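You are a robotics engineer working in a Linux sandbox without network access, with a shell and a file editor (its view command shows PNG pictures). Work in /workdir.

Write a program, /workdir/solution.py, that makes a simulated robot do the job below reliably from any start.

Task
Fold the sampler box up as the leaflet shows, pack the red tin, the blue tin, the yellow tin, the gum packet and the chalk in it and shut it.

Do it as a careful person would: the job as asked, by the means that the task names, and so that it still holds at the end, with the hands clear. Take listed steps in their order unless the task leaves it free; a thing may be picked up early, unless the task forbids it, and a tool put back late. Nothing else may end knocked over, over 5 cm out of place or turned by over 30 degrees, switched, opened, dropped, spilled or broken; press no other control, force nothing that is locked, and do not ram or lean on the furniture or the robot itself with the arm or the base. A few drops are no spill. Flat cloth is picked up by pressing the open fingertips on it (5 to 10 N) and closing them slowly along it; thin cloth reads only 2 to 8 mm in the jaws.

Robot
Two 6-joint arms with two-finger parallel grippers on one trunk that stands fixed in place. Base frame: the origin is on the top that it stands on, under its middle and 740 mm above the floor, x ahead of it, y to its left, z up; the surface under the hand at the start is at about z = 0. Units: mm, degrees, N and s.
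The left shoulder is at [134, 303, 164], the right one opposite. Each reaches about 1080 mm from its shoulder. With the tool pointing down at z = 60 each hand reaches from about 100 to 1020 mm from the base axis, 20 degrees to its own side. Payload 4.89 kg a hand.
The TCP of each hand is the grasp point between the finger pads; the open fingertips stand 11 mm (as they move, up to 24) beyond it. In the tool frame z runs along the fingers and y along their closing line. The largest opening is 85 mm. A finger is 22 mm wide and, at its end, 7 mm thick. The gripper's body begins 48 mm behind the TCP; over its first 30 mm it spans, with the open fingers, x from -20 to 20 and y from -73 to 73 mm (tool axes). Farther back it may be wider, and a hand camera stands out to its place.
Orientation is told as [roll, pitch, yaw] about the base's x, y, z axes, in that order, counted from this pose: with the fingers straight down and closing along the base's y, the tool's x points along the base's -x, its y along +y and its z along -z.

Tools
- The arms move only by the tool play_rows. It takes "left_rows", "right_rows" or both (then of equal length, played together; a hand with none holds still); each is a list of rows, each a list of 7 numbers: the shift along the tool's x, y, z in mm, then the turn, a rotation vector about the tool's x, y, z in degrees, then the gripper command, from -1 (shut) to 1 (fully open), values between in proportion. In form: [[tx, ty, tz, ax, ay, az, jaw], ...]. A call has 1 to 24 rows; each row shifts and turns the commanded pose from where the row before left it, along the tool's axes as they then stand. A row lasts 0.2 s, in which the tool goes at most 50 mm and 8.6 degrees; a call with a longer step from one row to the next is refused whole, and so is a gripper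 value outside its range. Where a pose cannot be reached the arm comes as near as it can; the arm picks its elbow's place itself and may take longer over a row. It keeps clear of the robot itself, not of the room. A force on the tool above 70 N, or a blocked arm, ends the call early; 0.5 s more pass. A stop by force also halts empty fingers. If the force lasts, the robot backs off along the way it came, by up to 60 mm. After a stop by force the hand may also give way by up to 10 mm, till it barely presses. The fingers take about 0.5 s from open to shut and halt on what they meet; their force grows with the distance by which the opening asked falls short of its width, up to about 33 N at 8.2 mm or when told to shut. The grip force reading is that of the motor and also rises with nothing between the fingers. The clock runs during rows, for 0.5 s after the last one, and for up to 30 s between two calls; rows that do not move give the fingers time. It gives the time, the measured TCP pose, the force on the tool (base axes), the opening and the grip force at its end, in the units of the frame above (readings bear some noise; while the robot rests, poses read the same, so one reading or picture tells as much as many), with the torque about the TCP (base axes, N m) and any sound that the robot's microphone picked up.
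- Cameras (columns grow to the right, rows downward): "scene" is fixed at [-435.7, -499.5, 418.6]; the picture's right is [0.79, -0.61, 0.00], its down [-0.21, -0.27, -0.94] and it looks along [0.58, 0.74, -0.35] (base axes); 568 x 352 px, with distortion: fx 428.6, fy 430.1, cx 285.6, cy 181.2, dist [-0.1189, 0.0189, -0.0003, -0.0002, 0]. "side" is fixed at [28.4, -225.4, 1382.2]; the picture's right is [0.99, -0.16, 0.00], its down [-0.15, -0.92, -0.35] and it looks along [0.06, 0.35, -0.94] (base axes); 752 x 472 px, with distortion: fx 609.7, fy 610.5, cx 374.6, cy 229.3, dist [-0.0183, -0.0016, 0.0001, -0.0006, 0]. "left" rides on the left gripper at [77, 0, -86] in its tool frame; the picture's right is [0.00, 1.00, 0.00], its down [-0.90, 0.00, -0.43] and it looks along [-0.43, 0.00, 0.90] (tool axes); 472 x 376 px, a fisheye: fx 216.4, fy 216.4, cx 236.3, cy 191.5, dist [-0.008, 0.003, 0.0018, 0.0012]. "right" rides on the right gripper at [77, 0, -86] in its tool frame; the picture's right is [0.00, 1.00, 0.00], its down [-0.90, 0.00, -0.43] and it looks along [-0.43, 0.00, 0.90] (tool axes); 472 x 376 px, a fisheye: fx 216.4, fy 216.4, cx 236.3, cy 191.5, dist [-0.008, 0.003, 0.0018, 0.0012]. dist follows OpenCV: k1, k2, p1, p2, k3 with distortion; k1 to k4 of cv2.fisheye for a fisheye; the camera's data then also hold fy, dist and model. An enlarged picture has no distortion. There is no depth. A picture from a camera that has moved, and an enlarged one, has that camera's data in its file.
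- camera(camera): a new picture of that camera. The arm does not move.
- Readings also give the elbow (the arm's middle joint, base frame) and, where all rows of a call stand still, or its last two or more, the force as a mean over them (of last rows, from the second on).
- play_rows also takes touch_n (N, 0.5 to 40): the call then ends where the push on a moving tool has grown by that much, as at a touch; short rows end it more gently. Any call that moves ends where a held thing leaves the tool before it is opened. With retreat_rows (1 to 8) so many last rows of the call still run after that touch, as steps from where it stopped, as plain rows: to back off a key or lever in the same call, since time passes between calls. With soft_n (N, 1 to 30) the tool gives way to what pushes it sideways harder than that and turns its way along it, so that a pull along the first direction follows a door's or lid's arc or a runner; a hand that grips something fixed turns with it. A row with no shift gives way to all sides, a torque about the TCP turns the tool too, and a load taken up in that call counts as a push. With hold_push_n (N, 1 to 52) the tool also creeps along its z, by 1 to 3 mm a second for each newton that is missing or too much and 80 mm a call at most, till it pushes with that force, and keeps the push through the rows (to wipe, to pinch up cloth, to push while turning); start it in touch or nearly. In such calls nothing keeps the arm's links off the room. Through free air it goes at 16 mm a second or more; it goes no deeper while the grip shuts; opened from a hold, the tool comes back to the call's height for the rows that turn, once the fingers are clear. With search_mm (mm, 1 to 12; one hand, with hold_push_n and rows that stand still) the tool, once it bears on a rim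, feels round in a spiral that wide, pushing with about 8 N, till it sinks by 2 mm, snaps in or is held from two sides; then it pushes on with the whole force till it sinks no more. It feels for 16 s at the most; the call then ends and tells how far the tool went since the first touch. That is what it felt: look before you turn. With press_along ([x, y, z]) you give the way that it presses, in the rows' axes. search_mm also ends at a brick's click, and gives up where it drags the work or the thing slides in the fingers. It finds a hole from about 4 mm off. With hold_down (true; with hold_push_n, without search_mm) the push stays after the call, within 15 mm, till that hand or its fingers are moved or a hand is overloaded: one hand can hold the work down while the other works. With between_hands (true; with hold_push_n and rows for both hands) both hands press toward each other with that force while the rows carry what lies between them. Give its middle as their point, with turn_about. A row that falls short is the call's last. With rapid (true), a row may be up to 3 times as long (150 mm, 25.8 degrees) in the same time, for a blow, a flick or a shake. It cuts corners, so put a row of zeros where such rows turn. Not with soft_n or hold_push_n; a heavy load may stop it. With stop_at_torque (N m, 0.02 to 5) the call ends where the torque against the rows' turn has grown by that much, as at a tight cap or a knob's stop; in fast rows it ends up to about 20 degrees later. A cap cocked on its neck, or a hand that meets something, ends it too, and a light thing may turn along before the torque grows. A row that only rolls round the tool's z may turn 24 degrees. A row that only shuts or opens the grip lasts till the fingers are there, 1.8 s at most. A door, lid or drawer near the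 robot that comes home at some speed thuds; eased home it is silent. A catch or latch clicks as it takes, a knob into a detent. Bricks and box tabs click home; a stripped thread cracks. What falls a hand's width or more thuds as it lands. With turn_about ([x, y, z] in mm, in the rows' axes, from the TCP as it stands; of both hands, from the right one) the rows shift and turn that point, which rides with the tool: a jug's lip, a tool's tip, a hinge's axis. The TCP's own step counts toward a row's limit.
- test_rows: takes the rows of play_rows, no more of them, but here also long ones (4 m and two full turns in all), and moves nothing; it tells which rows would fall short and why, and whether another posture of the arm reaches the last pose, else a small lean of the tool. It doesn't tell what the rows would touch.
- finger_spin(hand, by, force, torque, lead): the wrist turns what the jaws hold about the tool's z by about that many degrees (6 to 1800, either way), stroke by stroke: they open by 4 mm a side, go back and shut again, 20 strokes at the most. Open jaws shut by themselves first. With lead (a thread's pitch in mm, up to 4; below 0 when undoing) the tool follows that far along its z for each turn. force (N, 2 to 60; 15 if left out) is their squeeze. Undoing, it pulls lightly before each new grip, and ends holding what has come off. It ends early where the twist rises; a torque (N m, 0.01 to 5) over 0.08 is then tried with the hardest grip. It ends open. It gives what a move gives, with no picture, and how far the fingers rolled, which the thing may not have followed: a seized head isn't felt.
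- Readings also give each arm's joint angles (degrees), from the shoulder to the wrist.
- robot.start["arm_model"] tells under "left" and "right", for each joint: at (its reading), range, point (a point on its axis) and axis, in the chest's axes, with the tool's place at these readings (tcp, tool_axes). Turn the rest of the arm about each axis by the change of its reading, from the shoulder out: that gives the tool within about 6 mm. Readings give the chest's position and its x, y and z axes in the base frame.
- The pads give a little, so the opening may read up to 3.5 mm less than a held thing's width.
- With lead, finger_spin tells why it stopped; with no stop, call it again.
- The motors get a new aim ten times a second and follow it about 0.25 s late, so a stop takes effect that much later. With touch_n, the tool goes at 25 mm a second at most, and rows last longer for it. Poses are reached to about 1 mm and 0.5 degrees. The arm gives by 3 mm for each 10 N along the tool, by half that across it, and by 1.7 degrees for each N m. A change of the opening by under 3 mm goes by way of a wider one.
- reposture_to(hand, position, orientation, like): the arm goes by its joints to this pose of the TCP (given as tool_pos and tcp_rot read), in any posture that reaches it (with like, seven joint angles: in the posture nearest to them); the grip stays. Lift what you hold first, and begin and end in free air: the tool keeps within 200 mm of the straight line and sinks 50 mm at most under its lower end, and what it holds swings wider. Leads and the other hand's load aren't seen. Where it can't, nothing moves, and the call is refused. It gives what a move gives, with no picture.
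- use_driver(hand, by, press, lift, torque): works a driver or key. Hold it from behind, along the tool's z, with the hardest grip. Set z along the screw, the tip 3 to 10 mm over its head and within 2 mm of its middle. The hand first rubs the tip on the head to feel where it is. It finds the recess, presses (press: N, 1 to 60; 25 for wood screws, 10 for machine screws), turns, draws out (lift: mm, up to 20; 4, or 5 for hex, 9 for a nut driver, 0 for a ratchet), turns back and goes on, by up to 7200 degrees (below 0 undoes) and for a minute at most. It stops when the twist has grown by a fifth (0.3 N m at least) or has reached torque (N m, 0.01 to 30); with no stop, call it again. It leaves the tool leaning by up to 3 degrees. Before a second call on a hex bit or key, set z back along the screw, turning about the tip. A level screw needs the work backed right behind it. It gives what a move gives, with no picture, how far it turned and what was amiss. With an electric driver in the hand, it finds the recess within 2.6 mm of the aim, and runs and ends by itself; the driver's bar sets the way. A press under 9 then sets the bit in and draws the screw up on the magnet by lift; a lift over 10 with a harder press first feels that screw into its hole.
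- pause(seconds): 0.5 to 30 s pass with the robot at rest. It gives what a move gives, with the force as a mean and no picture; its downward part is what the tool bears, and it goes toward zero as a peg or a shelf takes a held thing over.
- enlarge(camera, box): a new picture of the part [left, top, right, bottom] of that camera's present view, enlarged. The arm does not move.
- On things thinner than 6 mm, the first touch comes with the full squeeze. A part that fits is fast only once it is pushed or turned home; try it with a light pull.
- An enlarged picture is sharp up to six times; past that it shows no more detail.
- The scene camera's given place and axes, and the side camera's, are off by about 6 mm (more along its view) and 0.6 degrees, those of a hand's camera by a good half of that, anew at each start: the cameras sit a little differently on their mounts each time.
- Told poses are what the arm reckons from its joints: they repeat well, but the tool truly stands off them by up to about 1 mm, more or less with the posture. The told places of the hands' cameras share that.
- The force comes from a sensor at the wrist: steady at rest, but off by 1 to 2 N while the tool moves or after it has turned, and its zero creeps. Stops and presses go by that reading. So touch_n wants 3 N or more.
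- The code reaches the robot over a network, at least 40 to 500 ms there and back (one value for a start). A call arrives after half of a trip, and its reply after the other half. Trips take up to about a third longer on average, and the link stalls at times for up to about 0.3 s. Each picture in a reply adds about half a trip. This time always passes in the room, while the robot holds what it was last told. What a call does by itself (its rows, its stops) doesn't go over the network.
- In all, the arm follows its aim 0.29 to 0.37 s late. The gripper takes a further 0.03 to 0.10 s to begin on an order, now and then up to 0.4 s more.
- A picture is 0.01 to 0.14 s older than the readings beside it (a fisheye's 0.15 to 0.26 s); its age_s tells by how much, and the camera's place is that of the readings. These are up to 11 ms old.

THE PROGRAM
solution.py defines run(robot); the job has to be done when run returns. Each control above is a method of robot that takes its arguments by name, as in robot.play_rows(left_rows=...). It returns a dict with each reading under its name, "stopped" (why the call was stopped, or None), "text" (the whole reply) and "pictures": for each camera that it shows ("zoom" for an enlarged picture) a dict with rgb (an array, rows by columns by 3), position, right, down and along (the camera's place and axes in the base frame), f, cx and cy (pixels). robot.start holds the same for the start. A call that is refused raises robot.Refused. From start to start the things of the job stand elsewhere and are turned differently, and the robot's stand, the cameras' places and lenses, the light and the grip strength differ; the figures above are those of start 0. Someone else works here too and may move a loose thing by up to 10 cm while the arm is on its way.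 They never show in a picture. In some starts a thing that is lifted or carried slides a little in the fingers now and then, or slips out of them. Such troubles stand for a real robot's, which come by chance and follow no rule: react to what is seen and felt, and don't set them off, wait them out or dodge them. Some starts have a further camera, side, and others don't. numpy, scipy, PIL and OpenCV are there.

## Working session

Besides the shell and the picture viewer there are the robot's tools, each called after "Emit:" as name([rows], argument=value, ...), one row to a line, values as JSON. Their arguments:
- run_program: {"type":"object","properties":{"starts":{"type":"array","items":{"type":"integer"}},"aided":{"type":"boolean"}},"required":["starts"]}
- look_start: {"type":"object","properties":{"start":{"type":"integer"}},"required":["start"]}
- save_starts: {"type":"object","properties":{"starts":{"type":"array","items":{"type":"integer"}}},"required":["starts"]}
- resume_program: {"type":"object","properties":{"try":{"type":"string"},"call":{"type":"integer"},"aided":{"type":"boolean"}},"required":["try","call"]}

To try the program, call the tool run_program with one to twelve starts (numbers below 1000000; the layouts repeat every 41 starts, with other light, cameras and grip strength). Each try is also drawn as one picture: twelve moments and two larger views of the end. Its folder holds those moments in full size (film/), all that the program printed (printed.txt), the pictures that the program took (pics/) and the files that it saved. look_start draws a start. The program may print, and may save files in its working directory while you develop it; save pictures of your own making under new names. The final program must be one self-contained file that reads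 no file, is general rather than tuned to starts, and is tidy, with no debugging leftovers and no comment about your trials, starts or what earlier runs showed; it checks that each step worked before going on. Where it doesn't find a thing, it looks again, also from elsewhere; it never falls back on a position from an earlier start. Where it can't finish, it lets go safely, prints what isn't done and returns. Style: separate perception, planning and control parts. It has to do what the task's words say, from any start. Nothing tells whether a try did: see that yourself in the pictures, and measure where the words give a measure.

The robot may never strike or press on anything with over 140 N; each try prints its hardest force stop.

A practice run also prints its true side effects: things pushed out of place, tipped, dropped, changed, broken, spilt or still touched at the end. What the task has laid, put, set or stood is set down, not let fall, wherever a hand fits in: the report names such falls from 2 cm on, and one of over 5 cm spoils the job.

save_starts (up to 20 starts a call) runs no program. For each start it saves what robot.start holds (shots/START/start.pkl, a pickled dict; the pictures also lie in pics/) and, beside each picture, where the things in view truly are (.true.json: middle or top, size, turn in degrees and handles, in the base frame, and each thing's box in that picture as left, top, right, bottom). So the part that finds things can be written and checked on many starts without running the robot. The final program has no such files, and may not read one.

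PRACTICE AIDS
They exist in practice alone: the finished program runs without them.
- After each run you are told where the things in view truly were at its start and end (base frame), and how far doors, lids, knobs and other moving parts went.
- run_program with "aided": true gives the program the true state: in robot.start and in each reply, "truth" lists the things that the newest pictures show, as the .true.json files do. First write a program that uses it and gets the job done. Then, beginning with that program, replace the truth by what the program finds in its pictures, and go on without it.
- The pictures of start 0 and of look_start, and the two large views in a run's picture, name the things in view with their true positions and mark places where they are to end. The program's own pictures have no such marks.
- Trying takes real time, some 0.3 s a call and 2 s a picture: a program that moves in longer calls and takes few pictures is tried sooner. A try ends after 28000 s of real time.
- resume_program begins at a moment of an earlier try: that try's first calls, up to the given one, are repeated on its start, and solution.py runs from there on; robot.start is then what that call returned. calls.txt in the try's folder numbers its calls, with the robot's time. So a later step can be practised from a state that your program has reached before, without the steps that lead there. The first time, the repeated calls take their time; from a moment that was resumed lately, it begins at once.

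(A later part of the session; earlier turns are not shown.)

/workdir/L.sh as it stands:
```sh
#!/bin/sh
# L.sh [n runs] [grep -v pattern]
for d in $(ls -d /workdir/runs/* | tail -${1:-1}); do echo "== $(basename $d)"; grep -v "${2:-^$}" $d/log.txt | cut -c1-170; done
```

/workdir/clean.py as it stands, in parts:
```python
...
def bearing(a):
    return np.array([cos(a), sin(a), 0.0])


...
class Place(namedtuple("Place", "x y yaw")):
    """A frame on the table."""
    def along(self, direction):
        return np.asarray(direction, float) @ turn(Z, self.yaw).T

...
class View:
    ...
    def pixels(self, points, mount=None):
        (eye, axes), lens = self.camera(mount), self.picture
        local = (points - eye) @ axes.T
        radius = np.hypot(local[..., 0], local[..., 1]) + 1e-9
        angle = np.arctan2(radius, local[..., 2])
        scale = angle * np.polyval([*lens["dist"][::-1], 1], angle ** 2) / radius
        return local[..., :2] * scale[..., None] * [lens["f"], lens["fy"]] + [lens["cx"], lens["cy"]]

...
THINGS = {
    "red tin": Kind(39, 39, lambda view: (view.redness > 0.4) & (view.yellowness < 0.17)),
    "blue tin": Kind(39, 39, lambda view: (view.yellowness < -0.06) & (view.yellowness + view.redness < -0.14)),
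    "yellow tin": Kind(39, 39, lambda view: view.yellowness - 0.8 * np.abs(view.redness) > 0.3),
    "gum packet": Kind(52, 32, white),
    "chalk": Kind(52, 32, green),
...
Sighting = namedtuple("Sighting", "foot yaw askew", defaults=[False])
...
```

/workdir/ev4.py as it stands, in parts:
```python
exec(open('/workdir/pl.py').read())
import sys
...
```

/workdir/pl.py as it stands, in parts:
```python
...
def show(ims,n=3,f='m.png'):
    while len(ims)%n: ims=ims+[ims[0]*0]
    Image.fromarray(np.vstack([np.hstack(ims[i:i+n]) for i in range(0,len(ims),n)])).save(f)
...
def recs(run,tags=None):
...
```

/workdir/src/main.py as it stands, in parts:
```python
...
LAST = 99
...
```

Emit:
run_program(starts=[54,60,62,63,64,66], aided=true)

```text
start 54: the program ran to its end; ended at 2402 s after 1485 calls; force stops 2, the hardest at 81 N; side effects: sm gum was dropped, not set down; sm red was dropped, not set down; tin was let fall 7 cm into its place; gum packet was let fall 15 cm into its place; picture: runs/054_start54/film.png
truly, at the start (base frame, mm): sampler box middle [95.0, 183.0, 2.0], turned -178.0 degrees; tin middle [276.0, 62.0, 18.0], turned 72.0 degrees; sampler box inside top [95.0, 181.0, 3.0], turned -178.0 degrees; tin middle [280.0, 132.0, 18.0], turned 87.0 degrees; tin middle [284.0, 202.0, 18.0], turned 102.0 degrees; gum packet middle [288.0, 279.0, 18.0], turned 87.0 degrees; chalk middle [292.0, 362.0, 18.0], turned 87.0 degrees; leaflet middle [534.0, 256.0, 133.0], turned -103.0 degrees; sampler box left back ear middle [204.0, 81.0, 2.0], turned to 0.0 degrees (shut 90.0, open 0.0); order board middle [284.0, 212.0, 7.0], turned 87.0 degrees; sampler box left lid wing middle [197.0, -23.0, 2.0], turned to 0.0 degrees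 (shut 90.0, open 0.0); sampler box left side middle [200.0, 187.0, 2.0], turned to 0.0 degrees (shut 90.0, open 0.0); tube socket middle [359.0, -230.0, 21.0], turned -90.0 degrees; yoke middle [284.0, -222.0, 16.0], turned -90.0 degrees; empty paint tube middle [189.0, -198.0, 45.0], turned -90.0 degrees; sampler box back wall middle [98.0, 77.0, 2.0], turned to -0.0 degrees (shut 90.0, open 0.0)
truly, at the end (base frame, mm): sampler box middle [99.0, 208.0, 2.0], turned 89.0 degrees; tin middle [148.0, 150.0, 12.0], turned -148.0 degrees; sampler box inside top [97.0, 208.0, 3.0], turned 89.0 degrees; tin middle [59.0, 222.0, 12.0], turned -68.0 degrees; tin middle [113.0, 170.0, 12.0], turned 27.0 degrees; gum packet middle [124.0, 210.0, 12.0], turned -27.0 degrees; chalk middle [292.0, 362.0, 18.0], turned 87.0 degrees; sampler box lid flap middle [-172.0, 215.0, 56.0], turned to 97.8 degrees (shut 90.0, open 0.0); sampler box wall top middle [177.0, 206.0, 50.0], turned to 85.5 degrees (shut 90.0, open 0.0); sampler box left front ear middle [176.0, 154.0, 25.0], turned to 89.6 degrees (shut 90.0, open 0.0); sampler box inner wall middle [173.0, 206.0, 26.0], turned to 93.7 degrees (shut 90.0, open 0.0); sampler box front wall middle [180.0, 205.0, 26.0], turned to 89.4 degrees (shut 90.0, open 0.0); sampler box right lid wing middle [-103.0, 301.0, 35.0], turned to 53.0 degrees (shut 90.0, open 0.0); sampler box lid middle [-105.0, 213.0, 20.0], turned to 13.9 degrees (shut 90.0, open 0.0); sampler box left lid wing middle [-107.0, 127.0, 37.0], turned to 62.5 degrees (shut 90.0, open 0.0); sampler box right front ear middle [178.0, 258.0, 26.0], turned to 89.6 degrees (shut 90.0, open 0.0)
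truly, parts that move: sampler box left back ear turns from 90 (shut) to 0 (open) degrees: 0 at the start, -13.4 to 143.6 on the way, 82.9 at the end; sampler box left lid wing turns from 90 (shut) to 0 (open) degrees: 0 at the start, 0 to 99.4 on the way, 62.5 at the end; sampler box left side turns from 90 (shut) to 0 (open) degrees: 0 at the start, 0 to 141 on the way, 91.1 at the end; sampler box back wall turns from 90 (shut) to 0 (open) degrees: -0 at the start, -27.2 to 45.3 on the way, -0 at the end; sampler box right side turns from 90 (shut) to 0 (open) degrees: 0 at the start, 0 to 142.1 on the way, 89.1 at the end; sampler box right back ear turns from 90 (shut) to 0 (open) degrees: 0 at the start, -16.6 to 143.8 on the way, 66.8 at the end; sampler box right front ear turns from 90 (shut) to 0 (open) degrees: -0 at the start, -16.6 to 143.5 on the way, 89.6 at the end; sampler box front wall turns from 90 (shut) to 0 (open) degrees: -0 at the start, -0 to 90.2 on the way, 89.4 at the end

start 60: the program ran to its end; ended at 1970 s after 1285 calls; force stops 0; side effects: sm gum was dropped, not set down; sm chalk was dropped, not set down; gum packet was let fall 6 cm into its place; chalk was let fall 5 cm into its place; picture: runs/054_start60/film.png
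truly, at the start (base frame, mm): sampler box middle [55.0, 267.0, 2.0], turned -179.0 degrees; tin middle [302.0, 372.0, 18.0], turned -115.0 degrees; sampler box inside top [55.0, 265.0, 3.0], turned -179.0 degrees; tin middle [290.0, 303.0, 18.0], turned -100.0 degrees; tin middle [278.0, 234.0, 18.0], turned -85.0 degrees; gum packet middle [266.0, 158.0, 18.0], turned -100.0 degrees; chalk middle [252.0, 76.0, 18.0], turned -100.0 degrees; leaflet middle [473.0, 233.0, 133.0], turned -88.0 degrees; tube socket middle [359.0, -230.0, 21.0], turned -90.0 degrees; yoke middle [284.0, -222.0, 16.0], turned -90.0 degrees; order board middle [277.0, 224.0, 7.0], turned -100.0 degrees
truly, at the end (base frame, mm): sampler box middle [110.0, 205.0, 2.0], turned 88.0 degrees; tin middle [59.0, 268.0, 23.0], turned -6.0 degrees; sampler box inside top [108.0, 205.0, 3.0], turned 88.0 degrees; tin middle [114.0, 216.0, 12.0], turned -42.0 degrees; tin middle [294.0, 278.0, 18.0], turned -87.0 degrees; gum packet middle [151.0, 224.0, 12.0], turned -88.0 degrees; chalk middle [157.0, 163.0, 12.0], turned 99.0 degrees; sampler box lid flap middle [-77.0, 212.0, 168.0], turned to 97.0 degrees (shut 90.0, open 0.0); sampler box lid middle [-52.0, 211.0, 96.0], turned to 15.6 degrees (shut 90.0, open 0.0); sampler box right lid wing middle [-38.0, 299.0, 106.0], turned to 52.6 degrees (shut 90.0, open 0.0); sampler box left lid wing middle [-44.0, 123.0, 107.0], turned to 55.8 degrees (shut 90.0, open 0.0); sampler box wall top middle [189.0, 202.0, 50.0], turned to 89.2 degrees (shut 90.0, open 0.0); sampler box left front ear middle [186.0, 149.0, 26.0], turned to 89.6 degrees (shut 90.0, open 0.0); sampler box inner wall middle [185.0, 202.0, 26.0], turned to 89.9 degrees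 (shut 90.0, open 0.0); sampler box front wall middle [192.0, 202.0, 26.0], turned to 89.4 degrees (shut 90.0, open 0.0); sampler box right front ear middle [190.0, 254.0, 26.0], turned to 89.6 degrees (shut 90.0, open 0.0)
truly, parts that move: sampler box right back ear turns from 90 (shut) to 0 (open) degrees: 0 at the start, -18 to 144.6 on the way, 85.4 at the end; sampler box right side turns from 90 (shut) to 0 (open) degrees: 0 at the start, 0 to 142.6 on the way, 89.4 at the end; sampler box right lid wing turns from 90 (shut) to 0 (open) degrees: 0 at the start, 0 to 92.8 on the way, 52.6 at the end; sampler box back wall turns from 90 (shut) to 0 (open) degrees: -0 at the start, -1.2 to 45.1 on the way, 39.9 at the end; sampler box right front ear turns from 90 (shut) to 0 (open) degrees: -0 at the start, -18.1 to 144 on the way, 89.6 at the end; sampler box lid turns from 90 (shut) to 0 (open) degrees: 0 at the start, -1.3 to 35 on the way, 15.6 at the end; sampler box front wall turns from 90 (shut) to 0 (open) degrees: -0 at the start, -0 to 90.2 on the way, 89.4 at the end; sampler box left back ear turns from 90 (shut) to 0 (open) degrees: 0 at the start, -11.6 to 145.9 on the way, 85.5 at the end

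start 62: the program ran to its end; ended at 2120 s after 1302 calls; force stops 0; side effects: sm yellow was dropped, not set down; tin was let fall 4 cm into its place; tin was let fall 7 cm into its place; picture: runs/054_start62/film.png
truly, at the start (base frame, mm): sampler box middle [140.0, 184.0, 2.0], turned 147.0 degrees; tin middle [384.0, 97.0, 18.0], turned 84.0 degrees; sampler box inside top [139.0, 182.0, 3.0], turned 147.0 degrees; tin middle [373.0, 166.0, 18.0], turned 99.0 degrees; tin middle [363.0, 235.0, 18.0], turned 114.0 degrees; gum packet middle [351.0, 311.0, 18.0], turned 99.0 degrees; chalk middle [338.0, 393.0, 18.0], turned 99.0 degrees; leaflet middle [573.0, 229.0, 133.0], turned -92.0 degrees; order board middle [361.0, 245.0, 7.0], turned 99.0 degrees; sampler box left front ear middle [287.0, 215.0, 2.0], turned to -0.0 degrees (shut 90.0, open 0.0); sampler box left side middle [228.0, 126.0, 2.0], turned to -0.0 degrees (shut 90.0, open 0.0); sampler box left back ear middle [170.0, 38.0, 2.0], turned to 0.0 degrees (shut 90.0, open 0.0); tube socket middle [409.0, -230.0, 21.0], turned -90.0 degrees; yoke middle [334.0, -222.0, 16.0], turned -90.0 degrees; sampler box front wall middle [198.0, 272.0, 2.0], turned to -0.0 degrees (shut 90.0, open 0.0); sampler box wall top middle [213.0, 295.0, 2.0], turned to -0.0 degrees (shut 90.0, open 0.0)
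truly, at the end (base frame, mm): sampler box middle [152.0, 205.0, 2.0], turned 88.0 degrees; tin middle [171.0, 158.0, 12.0], turned 88.0 degrees; sampler box inside top [150.0, 205.0, 3.0], turned 88.0 degrees; tin middle [174.0, 206.0, 12.0], turned 130.0 degrees; tin middle [206.0, 249.0, 12.0], turned 115.0 degrees; gum packet middle [113.0, 172.0, 12.0], turned 88.0 degrees; chalk middle [115.0, 251.0, 12.0], turned -92.0 degrees; sampler box lid flap middle [-32.0, 211.0, 168.0], turned to 102.0 degrees (shut 90.0, open 0.0); sampler box lid middle [-8.0, 210.0, 97.0], turned to 15.2 degrees (shut 90.0, open 0.0); sampler box right lid wing middle [5.0, 298.0, 108.0], turned to 51.9 degrees (shut 90.0, open 0.0); sampler box wall top middle [230.0, 203.0, 50.0], turned to 85.8 degrees (shut 90.0, open 0.0); sampler box left lid wing middle [-1.0, 121.0, 108.0], turned to 50.1 degrees (shut 90.0, open 0.0); sampler box left front ear middle [228.0, 150.0, 26.0], turned to 89.6 degrees (shut 90.0, open 0.0); sampler box inner wall middle [226.0, 203.0, 26.0], turned to 93.4 degrees (shut 90.0, open 0.0); sampler box left side middle [149.0, 124.0, 26.0], turned to 89.4 degrees (shut 90.0, open 0.0); sampler box front wall middle [234.0, 203.0, 26.0], turned to 89.4 degrees (shut 90.0, open 0.0)
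truly, parts that move: sampler box left front ear turns from 90 (shut) to 0 (open) degrees: -0 at the start, -16.5 to 146.8 on the way, 89.6 at the end; sampler box left side turns from 90 (shut) to 0 (open) degrees: -0 at the start, -0 to 142.1 on the way, 89.4 at the end; sampler box left back ear turns from 90 (shut) to 0 (open) degrees: 0 at the start, -16.5 to 144.9 on the way, 85.5 at the end; sampler box front wall turns from 90 (shut) to 0 (open) degrees: -0 at the start, -0 to 90 on the way, 89.4 at the end; sampler box wall top turns from 90 (shut) to 0 (open) degrees: -0 at the start, -0 to 97.6 on the way, 85.8 at the end; sampler box right back ear turns from 90 (shut) to 0 (open) degrees: 0 at the start, -13.7 to 145.8 on the way, 86 at the end; sampler box right lid wing turns from 90 (shut) to 0 (open) degrees: 0 at the start, 0 to 91.8 on the way, 51.9 at the end; sampler box right side turns from 90 (shut) to 0 (open) degrees: 0 at the start, 0 to 141.1 on the way, 89.8 at the end

start 63: the program ran to its end; ended at 2249 s after 1458 calls; force stops 0; side effects: sm gum was dropped, not set down; sm red was dropped, not set down; sm chalk was dropped, not set down; tin was let fall 7 cm into its place; gum packet was let fall 6 cm into its place; chalk was let fall 5 cm into its place; picture: runs/054_start63/film.png
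truly, at the start (base frame, mm): sampler box middle [54.0, 263.0, 2.0], turned 167.0 degrees; tin middle [320.0, 382.0, 18.0], turned -107.0 degrees; sampler box inside top [53.0, 261.0, 3.0], turned 167.0 degrees; tin middle [317.0, 312.0, 18.0], turned -92.0 degrees; tin middle [315.0, 242.0, 18.0], turned -77.0 degrees; gum packet middle [312.0, 165.0, 18.0], turned -92.0 degrees; chalk middle [308.0, 83.0, 18.0], turned -92.0 degrees; leaflet middle [533.0, 239.0, 133.0], turned -87.0 degrees; tube socket middle [359.0, -230.0, 21.0], turned -90.0 degrees; order board middle [314.0, 232.0, 7.0], turned -92.0 degrees; yoke middle [284.0, -222.0, 16.0], turned -90.0 degrees
truly, at the end (base frame, mm): sampler box middle [106.0, 207.0, 2.0], turned 89.0 degrees; tin middle [131.0, 257.0, 12.0], turned -113.0 degrees; sampler box inside top [104.0, 207.0, 3.0], turned 89.0 degrees; tin middle [109.0, 206.0, 23.0], turned -11.0 degrees; tin middle [310.0, 272.0, 18.0], turned -78.0 degrees; gum packet middle [164.0, 213.0, 19.0], turned -80.0 degrees; chalk middle [148.0, 161.0, 12.0], turned 66.0 degrees; sampler box lid flap middle [-77.0, 210.0, 170.0], turned to 98.4 degrees (shut 90.0, open 0.0); sampler box lid middle [-53.0, 209.0, 98.0], turned to 15.1 degrees (shut 90.0, open 0.0); sampler box right lid wing middle [-41.0, 297.0, 109.0], turned to 52.7 degrees (shut 90.0, open 0.0); sampler box left lid wing middle [-44.0, 121.0, 109.0], turned to 50.9 degrees (shut 90.0, open 0.0); sampler box wall top middle [184.0, 205.0, 49.0], turned to 91.8 degrees (shut 90.0, open 0.0); sampler box left front ear middle [183.0, 153.0, 26.0], turned to 89.6 degrees (shut 90.0, open 0.0); sampler box inner wall middle [180.0, 205.0, 26.0], turned to 87.3 degrees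 (shut 90.0, open 0.0); sampler box front wall middle [187.0, 205.0, 26.0], turned to 89.4 degrees (shut 90.0, open 0.0); sampler box right front ear middle [185.0, 258.0, 26.0], turned to 89.6 degrees (shut 90.0, open 0.0)
truly, parts that move: sampler box back wall turns from 90 (shut) to 0 (open) degrees: -0 at the start, -1.5 to 45.3 on the way, 42.1 at the end; sampler box lid turns from 90 (shut) to 0 (open) degrees: 0 at the start, -1 to 34.8 on the way, 15.1 at the end; sampler box right lid wing turns from 90 (shut) to 0 (open) degrees: 0 at the start, 0 to 92.8 on the way, 52.7 at the end; sampler box right back ear turns from 90 (shut) to 0 (open) degrees: 0 at the start, -14.1 to 143.3 on the way, 85.7 at the end; sampler box left lid wing turns from 90 (shut) to 0 (open) degrees: 0 at the start, 0 to 89.9 on the way, 50.9 at the end; sampler box left back ear turns from 90 (shut) to 0 (open) degrees: 0 at the start, -13.4 to 144.6 on the way, 85.7 at the end; sampler box lid flap turns from 90 (shut) to 0 (open) degrees: 0 at the start, 0 to 167.5 on the way, 98.4 at the end; sampler box right side turns from 90 (shut) to 0 (open) degrees: 0 at the start, 0 to 141.3 on the way, 89.5 at the end

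start 64: the program ran to its end; ended at 2318 s after 1496 calls; force stops 0; side effects: sm red was dropped, not set down; sm yellow was dropped, not set down; tin was let fall 7 cm into its place; tin was let fall 6 cm into its place; picture: runs/054_start64/film.png
truly, at the start (base frame, mm): sampler box middle [88.0, 206.0, 2.0], turned 174.0 degrees; tin middle [262.0, 375.0, 18.0], turned -99.0 degrees; sampler box inside top [88.0, 205.0, 3.0], turned 174.0 degrees; tin middle [269.0, 306.0, 18.0], turned -84.0 degrees; tin middle [276.0, 236.0, 18.0], turned -69.0 degrees; gum packet middle [283.0, 159.0, 18.0], turned -84.0 degrees; chalk middle [291.0, 77.0, 18.0], turned -84.0 degrees; leaflet middle [503.0, 232.0, 133.0], turned -93.0 degrees; tube socket middle [359.0, -230.0, 21.0], turned -90.0 degrees; order board middle [277.0, 226.0, 7.0], turned -84.0 degrees; sampler box left back ear middle [183.0, 91.0, 2.0], turned to 0.0 degrees (shut 90.0, open 0.0); yoke middle [284.0, -222.0, 16.0], turned -90.0 degrees; painting t-shirt middle [88.0, 674.0, 38.0], its own corners (two of the hem, then the upper outer ends) [[80.0, 754.0, 6.0], [91.0, 682.0, 5.0], [-10.0, 625.0, 5.0], [164.0, 729.0, 5.0]], the middle of its top edge [64.0, 586.0, 12.0], 20% lying open; sampler box left lid wing middle [163.0, -11.0, 2.0], turned to 0.0 degrees (shut 90.0, open 0.0); sampler box left side middle [193.0, 196.0, 2.0], turned to 0.0 degrees (shut 90.0, open 0.0)
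truly, at the end (base frame, mm): sampler box middle [101.0, 208.0, 2.0], turned 87.0 degrees; tin middle [167.0, 353.0, 9.0], turned 131.0 degrees; sampler box inside top [99.0, 208.0, 3.0], turned 87.0 degrees; tin middle [123.0, 208.0, 12.0], turned 44.0 degrees; tin middle [197.0, 110.0, 9.0], turned -113.0 degrees; gum packet middle [64.0, 245.0, 12.0], turned -92.0 degrees; chalk middle [236.0, 86.0, 16.0], turned -86.0 degrees; sampler box lid flap middle [-74.0, 217.0, 174.0], turned to 98.0 degrees (shut 90.0, open 0.0); sampler box lid middle [-54.0, 216.0, 101.0], turned to 16.2 degrees (shut 90.0, open 0.0); sampler box right lid wing middle [-38.0, 303.0, 111.0], turned to 52.9 degrees (shut 90.0, open 0.0); sampler box left lid wing middle [-47.0, 127.0, 111.0], turned to 51.9 degrees (shut 90.0, open 0.0); sampler box wall top middle [179.0, 205.0, 49.0], turned to 92.1 degrees (shut 90.0, open 0.0); sampler box left front ear middle [177.0, 152.0, 26.0], turned to 89.6 degrees (shut 90.0, open 0.0); sampler box front wall middle [183.0, 205.0, 26.0], turned to 89.4 degrees (shut 90.0, open 0.0); sampler box inner wall middle [176.0, 205.0, 26.0], turned to 87.0 degrees (shut 90.0, open 0.0); sampler box right front ear middle [182.0, 257.0, 26.0], turned to 89.6 degrees (shut 90.0, open 0.0)
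truly, parts that move: sampler box left back ear turns from 90 (shut) to 0 (open) degrees: 0 at the start, -12.8 to 143.4 on the way, 85.8 at the end; sampler box left lid wing turns from 90 (shut) to 0 (open) degrees: 0 at the start, 0 to 91.5 on the way, 51.9 at the end; sampler box left side turns from 90 (shut) to 0 (open) degrees: 0 at the start, 0 to 140.7 on the way, 89.4 at the end; sampler box right back ear turns from 90 (shut) to 0 (open) degrees: 0 at the start, -13 to 145.1 on the way, 85.9 at the end; sampler box back wall turns from 90 (shut) to 0 (open) degrees: -0 at the start, -1.4 to 45.2 on the way, 43.7 at the end; sampler box right side turns from 90 (shut) to 0 (open) degrees: 0 at the start, 0 to 140.8 on the way, 89.5 at the end; sampler box right lid wing turns from 90 (shut) to 0 (open) degrees: 0 at the start, 0 to 93.3 on the way, 52.9 at the end; sampler box lid turns from 90 (shut) to 0 (open) degrees: 0 at the start, -1.1 to 34.9 on the way, 16.2 at the end

start 66: the program ran to its end; ended at 2546 s after 1422 calls; force stops 0; side effects: sm blue was dropped, not set down; sm yellow was dropped, not set down; tin was let fall 6 cm into its place; tin was let fall 6 cm into its place; picture: runs/054_start66/film.png
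truly, at the start (base frame, mm): sampler box middle [84.0, 238.0, 2.0], turned 178.0 degrees; tin middle [292.0, 391.0, 18.0], turned -110.0 degrees; sampler box inside top [84.0, 237.0, 3.0], turned 178.0 degrees; tin middle [286.0, 322.0, 18.0], turned -95.0 degrees; tin middle [279.0, 252.0, 18.0], turned -80.0 degrees; gum packet middle [273.0, 175.0, 18.0], turned -95.0 degrees; chalk middle [265.0, 93.0, 18.0], turned -95.0 degrees; leaflet middle [504.0, 264.0, 133.0], turned -93.0 degrees; tube socket middle [359.0, -230.0, 21.0], turned -90.0 degrees; yoke middle [284.0, -222.0, 16.0], turned -90.0 degrees; order board middle [279.0, 242.0, 7.0], turned -95.0 degrees; sampler box left lid wing middle [173.0, 26.0, 2.0], turned to 0.0 degrees (shut 90.0, open 0.0); sampler box left back ear middle [186.0, 130.0, 2.0], turned to 0.0 degrees (shut 90.0, open 0.0); empty paint tube middle [189.0, -198.0, 45.0], turned -90.0 degrees; sampler box left front ear middle [193.0, 342.0, 2.0], turned to -0.0 degrees (shut 90.0, open 0.0); sampler box left side middle [190.0, 235.0, 2.0], turned to 0.0 degrees (shut 90.0, open 0.0)
truly, at the end (base frame, mm): sampler box middle [104.0, 190.0, 2.0], turned 86.0 degrees; tin middle [125.0, 243.0, 12.0], turned 67.0 degrees; sampler box inside top [102.0, 190.0, 3.0], turned 86.0 degrees; tin middle [125.0, 189.0, 12.0], turned -158.0 degrees; tin middle [122.0, 135.0, 23.0], turned -96.0 degrees; gum packet middle [61.0, 233.0, 12.0], turned -105.0 degrees; chalk middle [278.0, 90.0, 35.0], turned -25.0 degrees; sampler box lid flap middle [-82.0, 203.0, 168.0], turned to 97.5 degrees (shut 90.0, open 0.0); sampler box lid middle [-57.0, 202.0, 96.0], turned to 14.9 degrees (shut 90.0, open 0.0); sampler box right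 lid wing middle [-40.0, 289.0, 107.0], turned to 53.1 degrees (shut 90.0, open 0.0); sampler box left lid wing middle [-53.0, 113.0, 107.0], turned to 51.8 degrees (shut 90.0, open 0.0); sampler box wall top middle [182.0, 185.0, 49.0], turned to 93.0 degrees (shut 90.0, open 0.0); sampler box front wall middle [185.0, 185.0, 26.0], turned to 89.4 degrees (shut 90.0, open 0.0); sampler box inner wall middle [178.0, 185.0, 26.0], turned to 86.1 degrees (shut 90.0, open 0.0); sampler box left front ear middle [178.0, 133.0, 26.0], turned to 89.6 degrees (shut 90.0, open 0.0); sampler box right front ear middle [186.0, 237.0, 26.0], turned to 89.6 degrees (shut 90.0, open 0.0)
truly, parts that move: sampler box left lid wing turns from 90 (shut) to 0 (open) degrees: 0 at the start, 0 to 91.2 on the way, 51.8 at the end; sampler box left back ear turns from 90 (shut) to 0 (open) degrees: 0 at the start, -13.9 to 143.8 on the way, 85.8 at the end; sampler box left front ear turns from 90 (shut) to 0 (open) degrees: -0 at the start, -13.9 to 145.8 on the way, 89.6 at the end; sampler box left side turns from 90 (shut) to 0 (open) degrees: 0 at the start, 0 to 141.2 on the way, 89.7 at the end; sampler box right side turns from 90 (shut) to 0 (open) degrees: 0 at the start, 0 to 141.9 on the way, 89.7 at the end; sampler box right back ear turns from 90 (shut) to 0 (open) degrees: 0 at the start, -16 to 145.1 on the way, 85.8 at the end; sampler box right front ear turns from 90 (shut) to 0 (open) degrees: -0 at the start, -16.1 to 145.2 on the way, 89.6 at the end; sampler box back wall turns from 90 (shut) to 0 (open) degrees: -0 at the start, -1.1 to 45.3 on the way, 41 at the end
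```

```bash
cd /workdir; ./L.sh 6 ' S \[\|STEP\|room\|BLANK\|click\|  thing\|!! stopped' | cut -c1-90 | tr '\n' '|' | sed 's/|[0-9]* *\(seen\|true\|PACKED\)/ \1/g; s/PRINT Trying again://g; s/  */ /g' | tr '|' '\n'
```

```text
== 054_start54
594 DROP red tin 58 seen [57.3 38.6 3. ] true [55.7 37.6 12. ] 0 PACKED
649 DROP red tin 68 seen [38. 40.4 3. ] true [35.8 41.3 12. ] 180
663 the red tin has been moved PACKED
722 DROP blue tin 61 seen [19.8 54.7 3. ] askew true [17.2 56.3 23. ] 87 PACKED
798 DROP blue tin 72 seen [-53.9 -62.7 3. ] true [-59.1 -49.6 22. ] 87
815 the blue tin has been moved
839 a move was stopped: stopped in row 3 (right hand): the force on th
878 the blue tin did not go down into its place
900 the blue tin has been moved
931 the blue tin did not go down into its place
973 the blue tin has been moved
992 the blue tin has been moved
1017 the blue tin is not in the jaws
1032 FAILED it has not worked in several tries
1071 DROP yellow tin 91 seen [-24.7 163.5 9. ] true [-26.2 164.5 18. ] 180 PACKED
1122 DROP yellow tin 113 seen [-17.7 109.5 0. ] true [-19.5 108.4 9. ] 180
1136 the yellow tin has been moved PACKED
1195 DROP gum packet 51 seen [-58.7 33.5 3. ] true [-54.2 47.3 27. ] 35
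1206 the gum packet has been moved
1286 a move was stopped: stopped in row 11 (right hand): the force on 
1291 FAILED a move was stopped: stopped in row 5 (right hand): the force on the tool pa
1299 FAILED the chalk has been moved
1325 a move was stopped: stopped in row 3 (right hand): the force on t
1360 the red tin has been moved
1392 a move was stopped: stopped in row 3 (right hand): the force on t
1408 a move was stopped: stopped in row 3 (right hand): the force on t
1424 a move was stopped: stopped in row 3 (right hand): the force on t
1440 a move was stopped: stopped in row 3 (right hand): the force on t
1456 a move was stopped: stopped in row 3 (right hand): the force on t
1472 a move was stopped: stopped in row 3 (right hand): the force on t
1483 PRINT Gave up: it has not worked in several tries. Not done: exp
1485 END t=2402 real 2645
== 054_start60
546 DROP red tin 98 seen [-101.1 91.7 0. ] askew true [-98.4 89.9 20. ] 87 PACKED
598 FAILED the red tin has been moved
617 DROP blue tin 61 seen [-15.4 45.4 3. ] true [-17.1 45.2 12. ] 180 PACKED
666 DROP blue tin 62 seen [-25.4 43.5 3. ] true [-27.4 42.6 12. ] 0 PACKED
703 FAILED the yellow tin has been moved
728 DROP gum packet 68 seen [11.9 29.1 3. ] true [ 4.5 46.9 20. ] 141
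741 the gum packet has been moved
778 the gum packet has been moved
811 the gum packet has been moved
844 the gum packet has been moved
881 the gum packet has been moved
910 FAILED the gum packet is not to be seen
929 DROP chalk 76 seen [ 98.5 -49.9 9. ] askew true [42.6 46.8 29. ] 130
957 the chalk has been moved
996 the chalk is not in the jaws
1013 a move was stopped: stopped in row 3 (right hand): the force on t
1045 the chalk has been moved
1078 the chalk has been moved
1111 the chalk has been moved
1144 the chalk has been moved
1183 the chalk is not in the jaws
1239 the chalk has been moved
1247 FAILED it has not worked in several tries
1283 PRINT Gave up: the chalk is not to be seen. Not done: exp
1285 END t=1970 real 2081
== 054_start62
128 GLANCE says moved 2
128 the box has been moved
455 GLANCE says moved 1
455 the box has been moved
582 DROP red tin 99 seen [ 70.7 148.7 0. ] true [ 66.7 147.8 9. ] 180 PACKED
633 DROP red tin 52 seen [52.4 37.7 3. ] true [51.1 38.1 12. ] 180 PACKED
681 DROP blue tin 69 seen [ 6.1 31.4 3. ] true [ 5.6 30.3 12. ] 180 PACKED
732 DROP blue tin 66 seen [ 7.6 28. 3. ] true [ 5.5 27.7 12. ] 0 PACKED
783 DROP yellow tin 49 seen [-52. 21. 3.] true [-51. 21.3 12. ] 0 PACKED
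806 DROP yellow tin 52 seen [-43. 52.8 3. ] true [-44.7 51.5 12. ] 0
873 a move was stopped: stopped in row 3 (right hand): the force on th
889 a move was stopped: stopped in row 3 (right hand): the force on th
905 a move was stopped: stopped in row 3 (right hand): the force on th
921 a move was stopped: stopped in row 3 (right hand): the force on th
1041 a move was stopped: stopped in row 3 (right hand): the force on t
1052 FAILED it has not worked in several tries
1074 DROP gum packet 120 seen [-62.1 119.2 0. ] true [-63.7 119.1 9. ] 0 PACKED
1142 FAILED the gum packet has been moved
1165 DROP chalk 104 seen [-152.3 44.5 0. ] askew true [-161. 55.6 9. ] 180
1193 the chalk has been moved
1264 FAILED the chalk is not to be seen
1300 PRINT Gave up: the chalk is not to be seen. Not done: exp
1302 END t=2120 real 2076
== 054_start63
541 DROP red tin 122 seen [-108.6 123.4 0. ] true [-109.1 122.1 9. ] 0 PACKED
590 DROP red tin 51 seen [-53.1 26.3 3. ] true [-50.9 27.7 12. ] 0 PACKED
614 DROP blue tin 121 seen [-60.3 122.5 0. ] true [-58.8 124.5 9. ] 0 PACKED
665 DROP blue tin 103 seen [-53.2 107.8 0. ] true [-46.3 115.1 20. ] 87 PACKED
712 FAILED the yellow tin has been moved
735 DROP gum packet 64 seen [-13. 63.2 3. ] true [-6.8 62.2 19. ] 90
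757 the gum packet has been moved
773 the gum packet has been moved
785 the gum packet has been moved
812 the gum packet has been moved
828 the gum packet has been moved
840 the gum packet has been moved
868 a move was stopped: stopped in row 3 (right hand): the force on th
884 a move was stopped: stopped in row 3 (right hand): the force on th
895 FAILED it has not worked in several tries
915 DROP chalk 130 seen [ 91.4 130.5 0. ] true [ 92.4 130.7 9. ] 0 PACKED
966 DROP chalk 65 seen [19.7 32.4 3. ] true [30.7 46.4 30. ] 116
976 the chalk has been moved
992 a move was stopped: stopped in row 4 (right hand): the force on th
1013 the chalk has been moved
1036 the chalk is not in the jaws
1072 the chalk has been moved
1106 a move was stopped: stopped in row 3 (right hand): the force on t
1143 a move was stopped: stopped in row 3 (right hand): the force on t
1180 a move was stopped: stopped in row 3 (right hand): the force on t
1212 FAILED it has not worked in several tries
1265 the blue tin did not go down into its place
1293 the blue tin did not go down into its place
1308 the blue tin has been moved
1333 the blue tin did not go down into its place
1361 the blue tin did not go down into its place
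1389 the blue tin did not go down into its place
1417 the blue tin did not go down into its place
1445 the blue tin did not go down into its place
1456 PRINT Gave up: it has not worked in several tries. Not done: exp
1458 END t=2249 real 2316
== 054_start64
563 DROP red tin 124 seen [-130. 100.2 0. ] true [-128.8 99.7 14. ] 15 PACKED
614 DROP red tin 88 seen [-146.9 59.3 0. ] true [-148.6 58.7 9. ] 180
622 SHORT right clock: 1122.7 left_tool_pos: [-256.3, 230.2, 257.5] left_tcp_rot: [14.9,
622 q left [134.8, -11.1, 0.0, 111.5, 89.7, 100.4, 45.9] [134.8 -11.1 111.5 89.7 100
622 q right [66.2, 36.5, 0.0, 92.2, 153.0, 72.1, -35.0] [ 66.2 36.5 92.2 153. 72.
622 a move was stopped: the aim was not reached
639 SHORT right clock: 1145.3 left_tool_pos: [-256.6, 231.3, 257.6] left_tcp_rot: [15.0,
639 q left [135.2, -11.2, 0.0, 111.7, 90.0, 100.7, 45.9] [135.3 -11.2 111.7 90. 100
639 q right [64.5, 37.2, 0.0, 96.6, 164.4, 66.5, -34.1] [ 64.5 37.2 96.6 164.4 66.
639 a move was stopped: the aim was not reached
656 SHORT right clock: 1167.8 left_tool_pos: [-256.2, 231.4, 256.7] left_tcp_rot: [15.1,
656 q left [135.1, -11.1, 0.0, 111.6, 89.7, 100.6, 46.0] [135.1 -11.1 111.6 89.7 100
656 q right [66.2, 36.5, 0.0, 92.1, 153.0, 71.8, -34.9] [ 66.2 36.5 92.1 153. 71.
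656 a move was stopped: the aim was not reached
673 SHORT right clock: 1190.5 left_tool_pos: [-255.9, 231.1, 256.9] left_tcp_rot: [14.9,
673 q left [135.0, -11.2, 0.0, 111.8, 89.9, 100.5, 45.8] [135. -11.2 111.8 89.9 100
673 q right [66.2, 36.7, 0.0, 92.1, 153.1, 71.9, -34.7] [ 66.1 36.7 92.1 153.1 71.
673 a move was stopped: the aim was not reached
690 SHORT right clock: 1213.3 left_tool_pos: [-255.9, 230.8, 257.0] left_tcp_rot: [15.2,
690 q left [135.1, -11.0, 0.0, 111.5, 89.6, 100.6, 46.1] [135.1 -11. 111.6 89.7 100
690 q right [66.2, 36.6, 0.0, 92.1, 152.9, 71.6, -34.9] [ 66.2 36.6 92.1 152.9 71.
690 a move was stopped: the aim was not reached
707 SHORT right clock: 1236.1 left_tool_pos: [-256.7, 230.1, 257.7] left_tcp_rot: [14.7,
707 q left [134.9, -11.2, 0.0, 111.6, 89.9, 100.3, 45.8] [134.9 -11.2 111.6 89.9 100
707 q right [64.5, 37.2, 0.0, 96.8, 164.6, 66.3, -34.1] [ 64.6 37.2 96.8 164.6 66.
707 a move was stopped: the aim was not reached
724 SHORT right clock: 1259.0 left_tool_pos: [-255.3, 230.6, 257.2] left_tcp_rot: [15.1,
724 q left [135.1, -11.2, 0.0, 111.7, 89.9, 100.7, 46.1] [135. -11.2 111.7 89.8 100
724 q right [66.2, 36.6, 0.0, 92.0, 152.6, 71.7, -35.0] [ 66.2 36.6 92. 152.6 71.
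724 a move was stopped: the aim was not reached
741 SHORT right clock: 1281.8 left_tool_pos: [-256.6, 231.2, 257.8] left_tcp_rot: [14.9,
741 q left [135.1, -11.2, 0.0, 111.6, 89.8, 100.5, 45.8] [135.1 -11.2 111.6 89.8 100
741 q right [66.0, 36.8, 0.0, 91.9, 152.7, 71.4, -34.9] [ 66. 36.8 91.9 152.7 71.
741 a move was stopped: the aim was not reached
752 FAILED it has not worked in several tries
775 DROP blue tin 65 seen [-31.8 26.2 3. ] true [-30.9 25.7 12. ] 180 PACKED
826 DROP blue tin 107 seen [-63.6 105.1 0. ] true [-64. 108. 14.] 163
850 the blue tin has been moved PACKED
913 DROP yellow tin 116 seen [ -6.9 115.8 0. ] true [ -4.6 118.1 14. ] 18 PACKED
964 FAILED the yellow tin has been moved
990 DROP gum packet 129 seen [ 15.3 116.5 0. ] true [ 21.6 118.9 15. ] 24 PACKED
1060 FAILED the gum packet has been moved
1089 DROP chalk 53 seen [46.9 -6. 3. ] true [51. 8.8 30. ] 0 PACKED
1179 DROP chalk 100 seen [114.4 127.3 0. ] true [111.9 125.1 21. ] 42
1189 the chalk has been moved
1201 the chalk has been moved
1223 the chalk did not go down into its place
1253 the chalk has been moved
1290 the chalk did not go down into its place
1322 FAILED the chalk is not to be seen
1364 SHORT right clock: 2142.7 left_tool_pos: [-255.1, 229.9, 257.7] left_tcp_rot: [15.0
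1364 q left [135.0, -11.3, 0.0, 111.7, 89.9, 100.7, 46.0] [134.9 -11.3 111.8 89.9 10
1364 q right [66.2, 36.5, 0.0, 92.0, 152.5, 71.5, -35.2] [ 66.2 36.5 92. 152.5 71
1364 a move was stopped: the aim was not reached
1381 SHORT right clock: 2165.3 left_tool_pos: [-256.6, 230.9, 257.8] left_tcp_rot: [14.8
1381 q left [135.0, -11.2, 0.0, 111.7, 89.9, 100.4, 46.0] [135. -11.2 111.6 89.9 10
1381 q right [64.5, 37.3, 0.0, 96.9, 165.2, 66.5, -34.0] [ 64.5 37.4 96.9 165.2 66
1381 a move was stopped: the aim was not reached
1398 SHORT right clock: 2188.0 left_tool_pos: [-255.4, 230.6, 257.7] left_tcp_rot: [15.0
1398 q left [134.9, -11.3, 0.0, 111.7, 89.8, 100.6, 45.8] [135. -11.3 111.7 89.8 10
1398 q right [66.1, 36.7, 0.0, 92.0, 153.1, 71.6, -34.7] [ 66.1 36.8 92. 153.1 71
1398 a move was stopped: the aim was not reached
1415 SHORT right clock: 2210.9 left_tool_pos: [-256.3, 230.4, 257.6] left_tcp_rot: [14.9
1415 q left [134.9, -11.1, 0.0, 111.6, 89.8, 100.5, 45.7] [134.9 -11.1 111.6 89.8 10
1415 q right [66.1, 36.6, 0.0, 92.2, 153.1, 71.5, -35.1] [ 66.1 36.6 92.2 153.1 71
1415 a move was stopped: the aim was not reached
1432 SHORT right clock: 2233.1 left_tool_pos: [-255.9, 230.1, 257.6] left_tcp_rot: [14.8
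1432 q left [134.9, -11.3, 0.0, 111.7, 90.0, 100.6, 46.0] [134.9 -11.3 111.7 90. 10
1432 q right [66.1, 36.7, 0.0, 92.0, 152.8, 71.6, -35.0] [ 66.1 36.7 92. 152.8 71
1432 a move was stopped: the aim was not reached
1449 SHORT right clock: 2256.0 left_tool_pos: [-256.4, 229.8, 257.7] left_tcp_rot: [14.8
1449 q left [134.8, -11.2, 0.0, 111.6, 89.8, 100.4, 45.8] [134.8 -11.1 111.5 89.8 10
1449 q right [66.1, 36.8, 0.0, 92.0, 153.2, 71.6, -34.9] [ 66.1 36.8 92.1 153.2 71
1449 a move was stopped: the aim was not reached
1466 SHORT right clock: 2278.4 left_tool_pos: [-255.9, 230.2, 257.1] left_tcp_rot: [15.2
1466 q left [134.9, -11.0, 0.0, 111.5, 89.6, 100.6, 45.8] [134.9 -11. 111.5 89.5 10
1466 q right [66.2, 36.7, 0.0, 92.0, 152.9, 71.8, -34.8] [ 66.2 36.7 92. 152.9 71
1466 a move was stopped: the aim was not reached
1483 SHORT right clock: 2301.0 left_tool_pos: [-255.7, 231.2, 257.6] left_tcp_rot: [14.8
1483 q left [135.0, -11.4, 0.0, 111.8, 89.9, 100.5, 46.0] [135. -11.4 111.8 89.9 10
1483 q right [66.2, 36.6, 0.0, 92.0, 152.8, 71.8, -35.1] [ 66.2 36.6 91.9 152.7 71
1483 a move was stopped: the aim was not reached
1494 PRINT Gave up: it has not worked in several tries. Not done: exp
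1496 END t=2317 real 2411
== 054_start66
554 DROP red tin 126 seen [-125.8 114.6 0. ] true [-126. 113. 9.] 0 PACKED
605 DROP red tin 94 seen [-115.9 74.6 0. ] true [-113.7 75.2 9. ] 180
621 the red tin has been moved PACKED
681 DROP blue tin 116 seen [-74.6 108.8 0. ] true [-73.1 111.8 14. ] 17 PACKED
733 DROP blue tin 58 seen [-26.1 52.9 3. ] true [-26.9 54.1 12. ] 0
748 the blue tin has been moved PACKED
813 DROP yellow tin 58 seen [44.8 46.3 3. ] true [44.2 52.2 23. ] 87
820 the yellow tin has been moved PACKED
864 FAILED the yellow tin has been moved
890 DROP gum packet 93 seen [-16.6 128.8 0. ] true [-10.2 131.5 18. ] 180 PACKED
964 FAILED the gum packet has been moved
993 DROP chalk 106 seen [ 79.8 105. 0. ] true [ 80. 104.8 9. ] 0 PACKED
1063 DROP chalk 67 seen [36.6 57.9 3. ] true [47.1 49.7 29. ] 90
1070 the chalk has been moved
1082 the chalk has been moved
1104 the chalk did not go down into its place
1119 the chalk has been moved
1141 the chalk did not go down into its place
1156 the chalk has been moved
1178 the chalk did not go down into its place
1245 FAILED it has not worked in several tries
1268 the blue tin is not in the jaws
1288 the blue tin is not in the jaws
1308 the blue tin is not in the jaws
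1349 the yellow tin has been moved
1364 the chalk has been moved
1391 the chalk has been moved
1420 PRINT Gave up: the chalk is not to be seen. Not done: exp
1422 END t=2546 real 2386
```

```bash
cd /workdir && export OMP_NUM_THREADS=1
cat > t.py <<'E'
exec(open('/workdir/pl.py').read())
ims=[]
for run,ns in (((54,54),(663,1136)),((54,62),(1142,1193)),((54,64),(964,1060)),((54,66),(621,748,964)),((54,60),(741,778)),((54,63),(757,))):
  for n in ns:
    R=[r for r in recs(run,['lies','thing']) if r['n']<=n]; r=R[-1]; v,=r['V'](); im=np.uint8(np.clip(v.rgb,0,255)).copy()
    if r['tag']=='lies':
        s=Sighting(*r['s']); k=THINGS[r['name']]
        P=s.foot+18*Z+Place(0,0,s.yaw).along([bearing(a)*[k.length/2-4,k.width/2-5,0] for a in range(0,360,10)])
        for q in v.pixels(P): cv2.circle(im,tuple(int(x) for x in q),1,(255,0,255),-1)
    im=im[70:330,100:370].copy(); cv2.putText(im,f"{run[1]} {n} {r['tag']} {r['name'][:4]}",(3,14),0,.5,(255,255,0),1); ims.append(im)
show(ims,4)
E
python3 t.py
```

```text
(no output)
```

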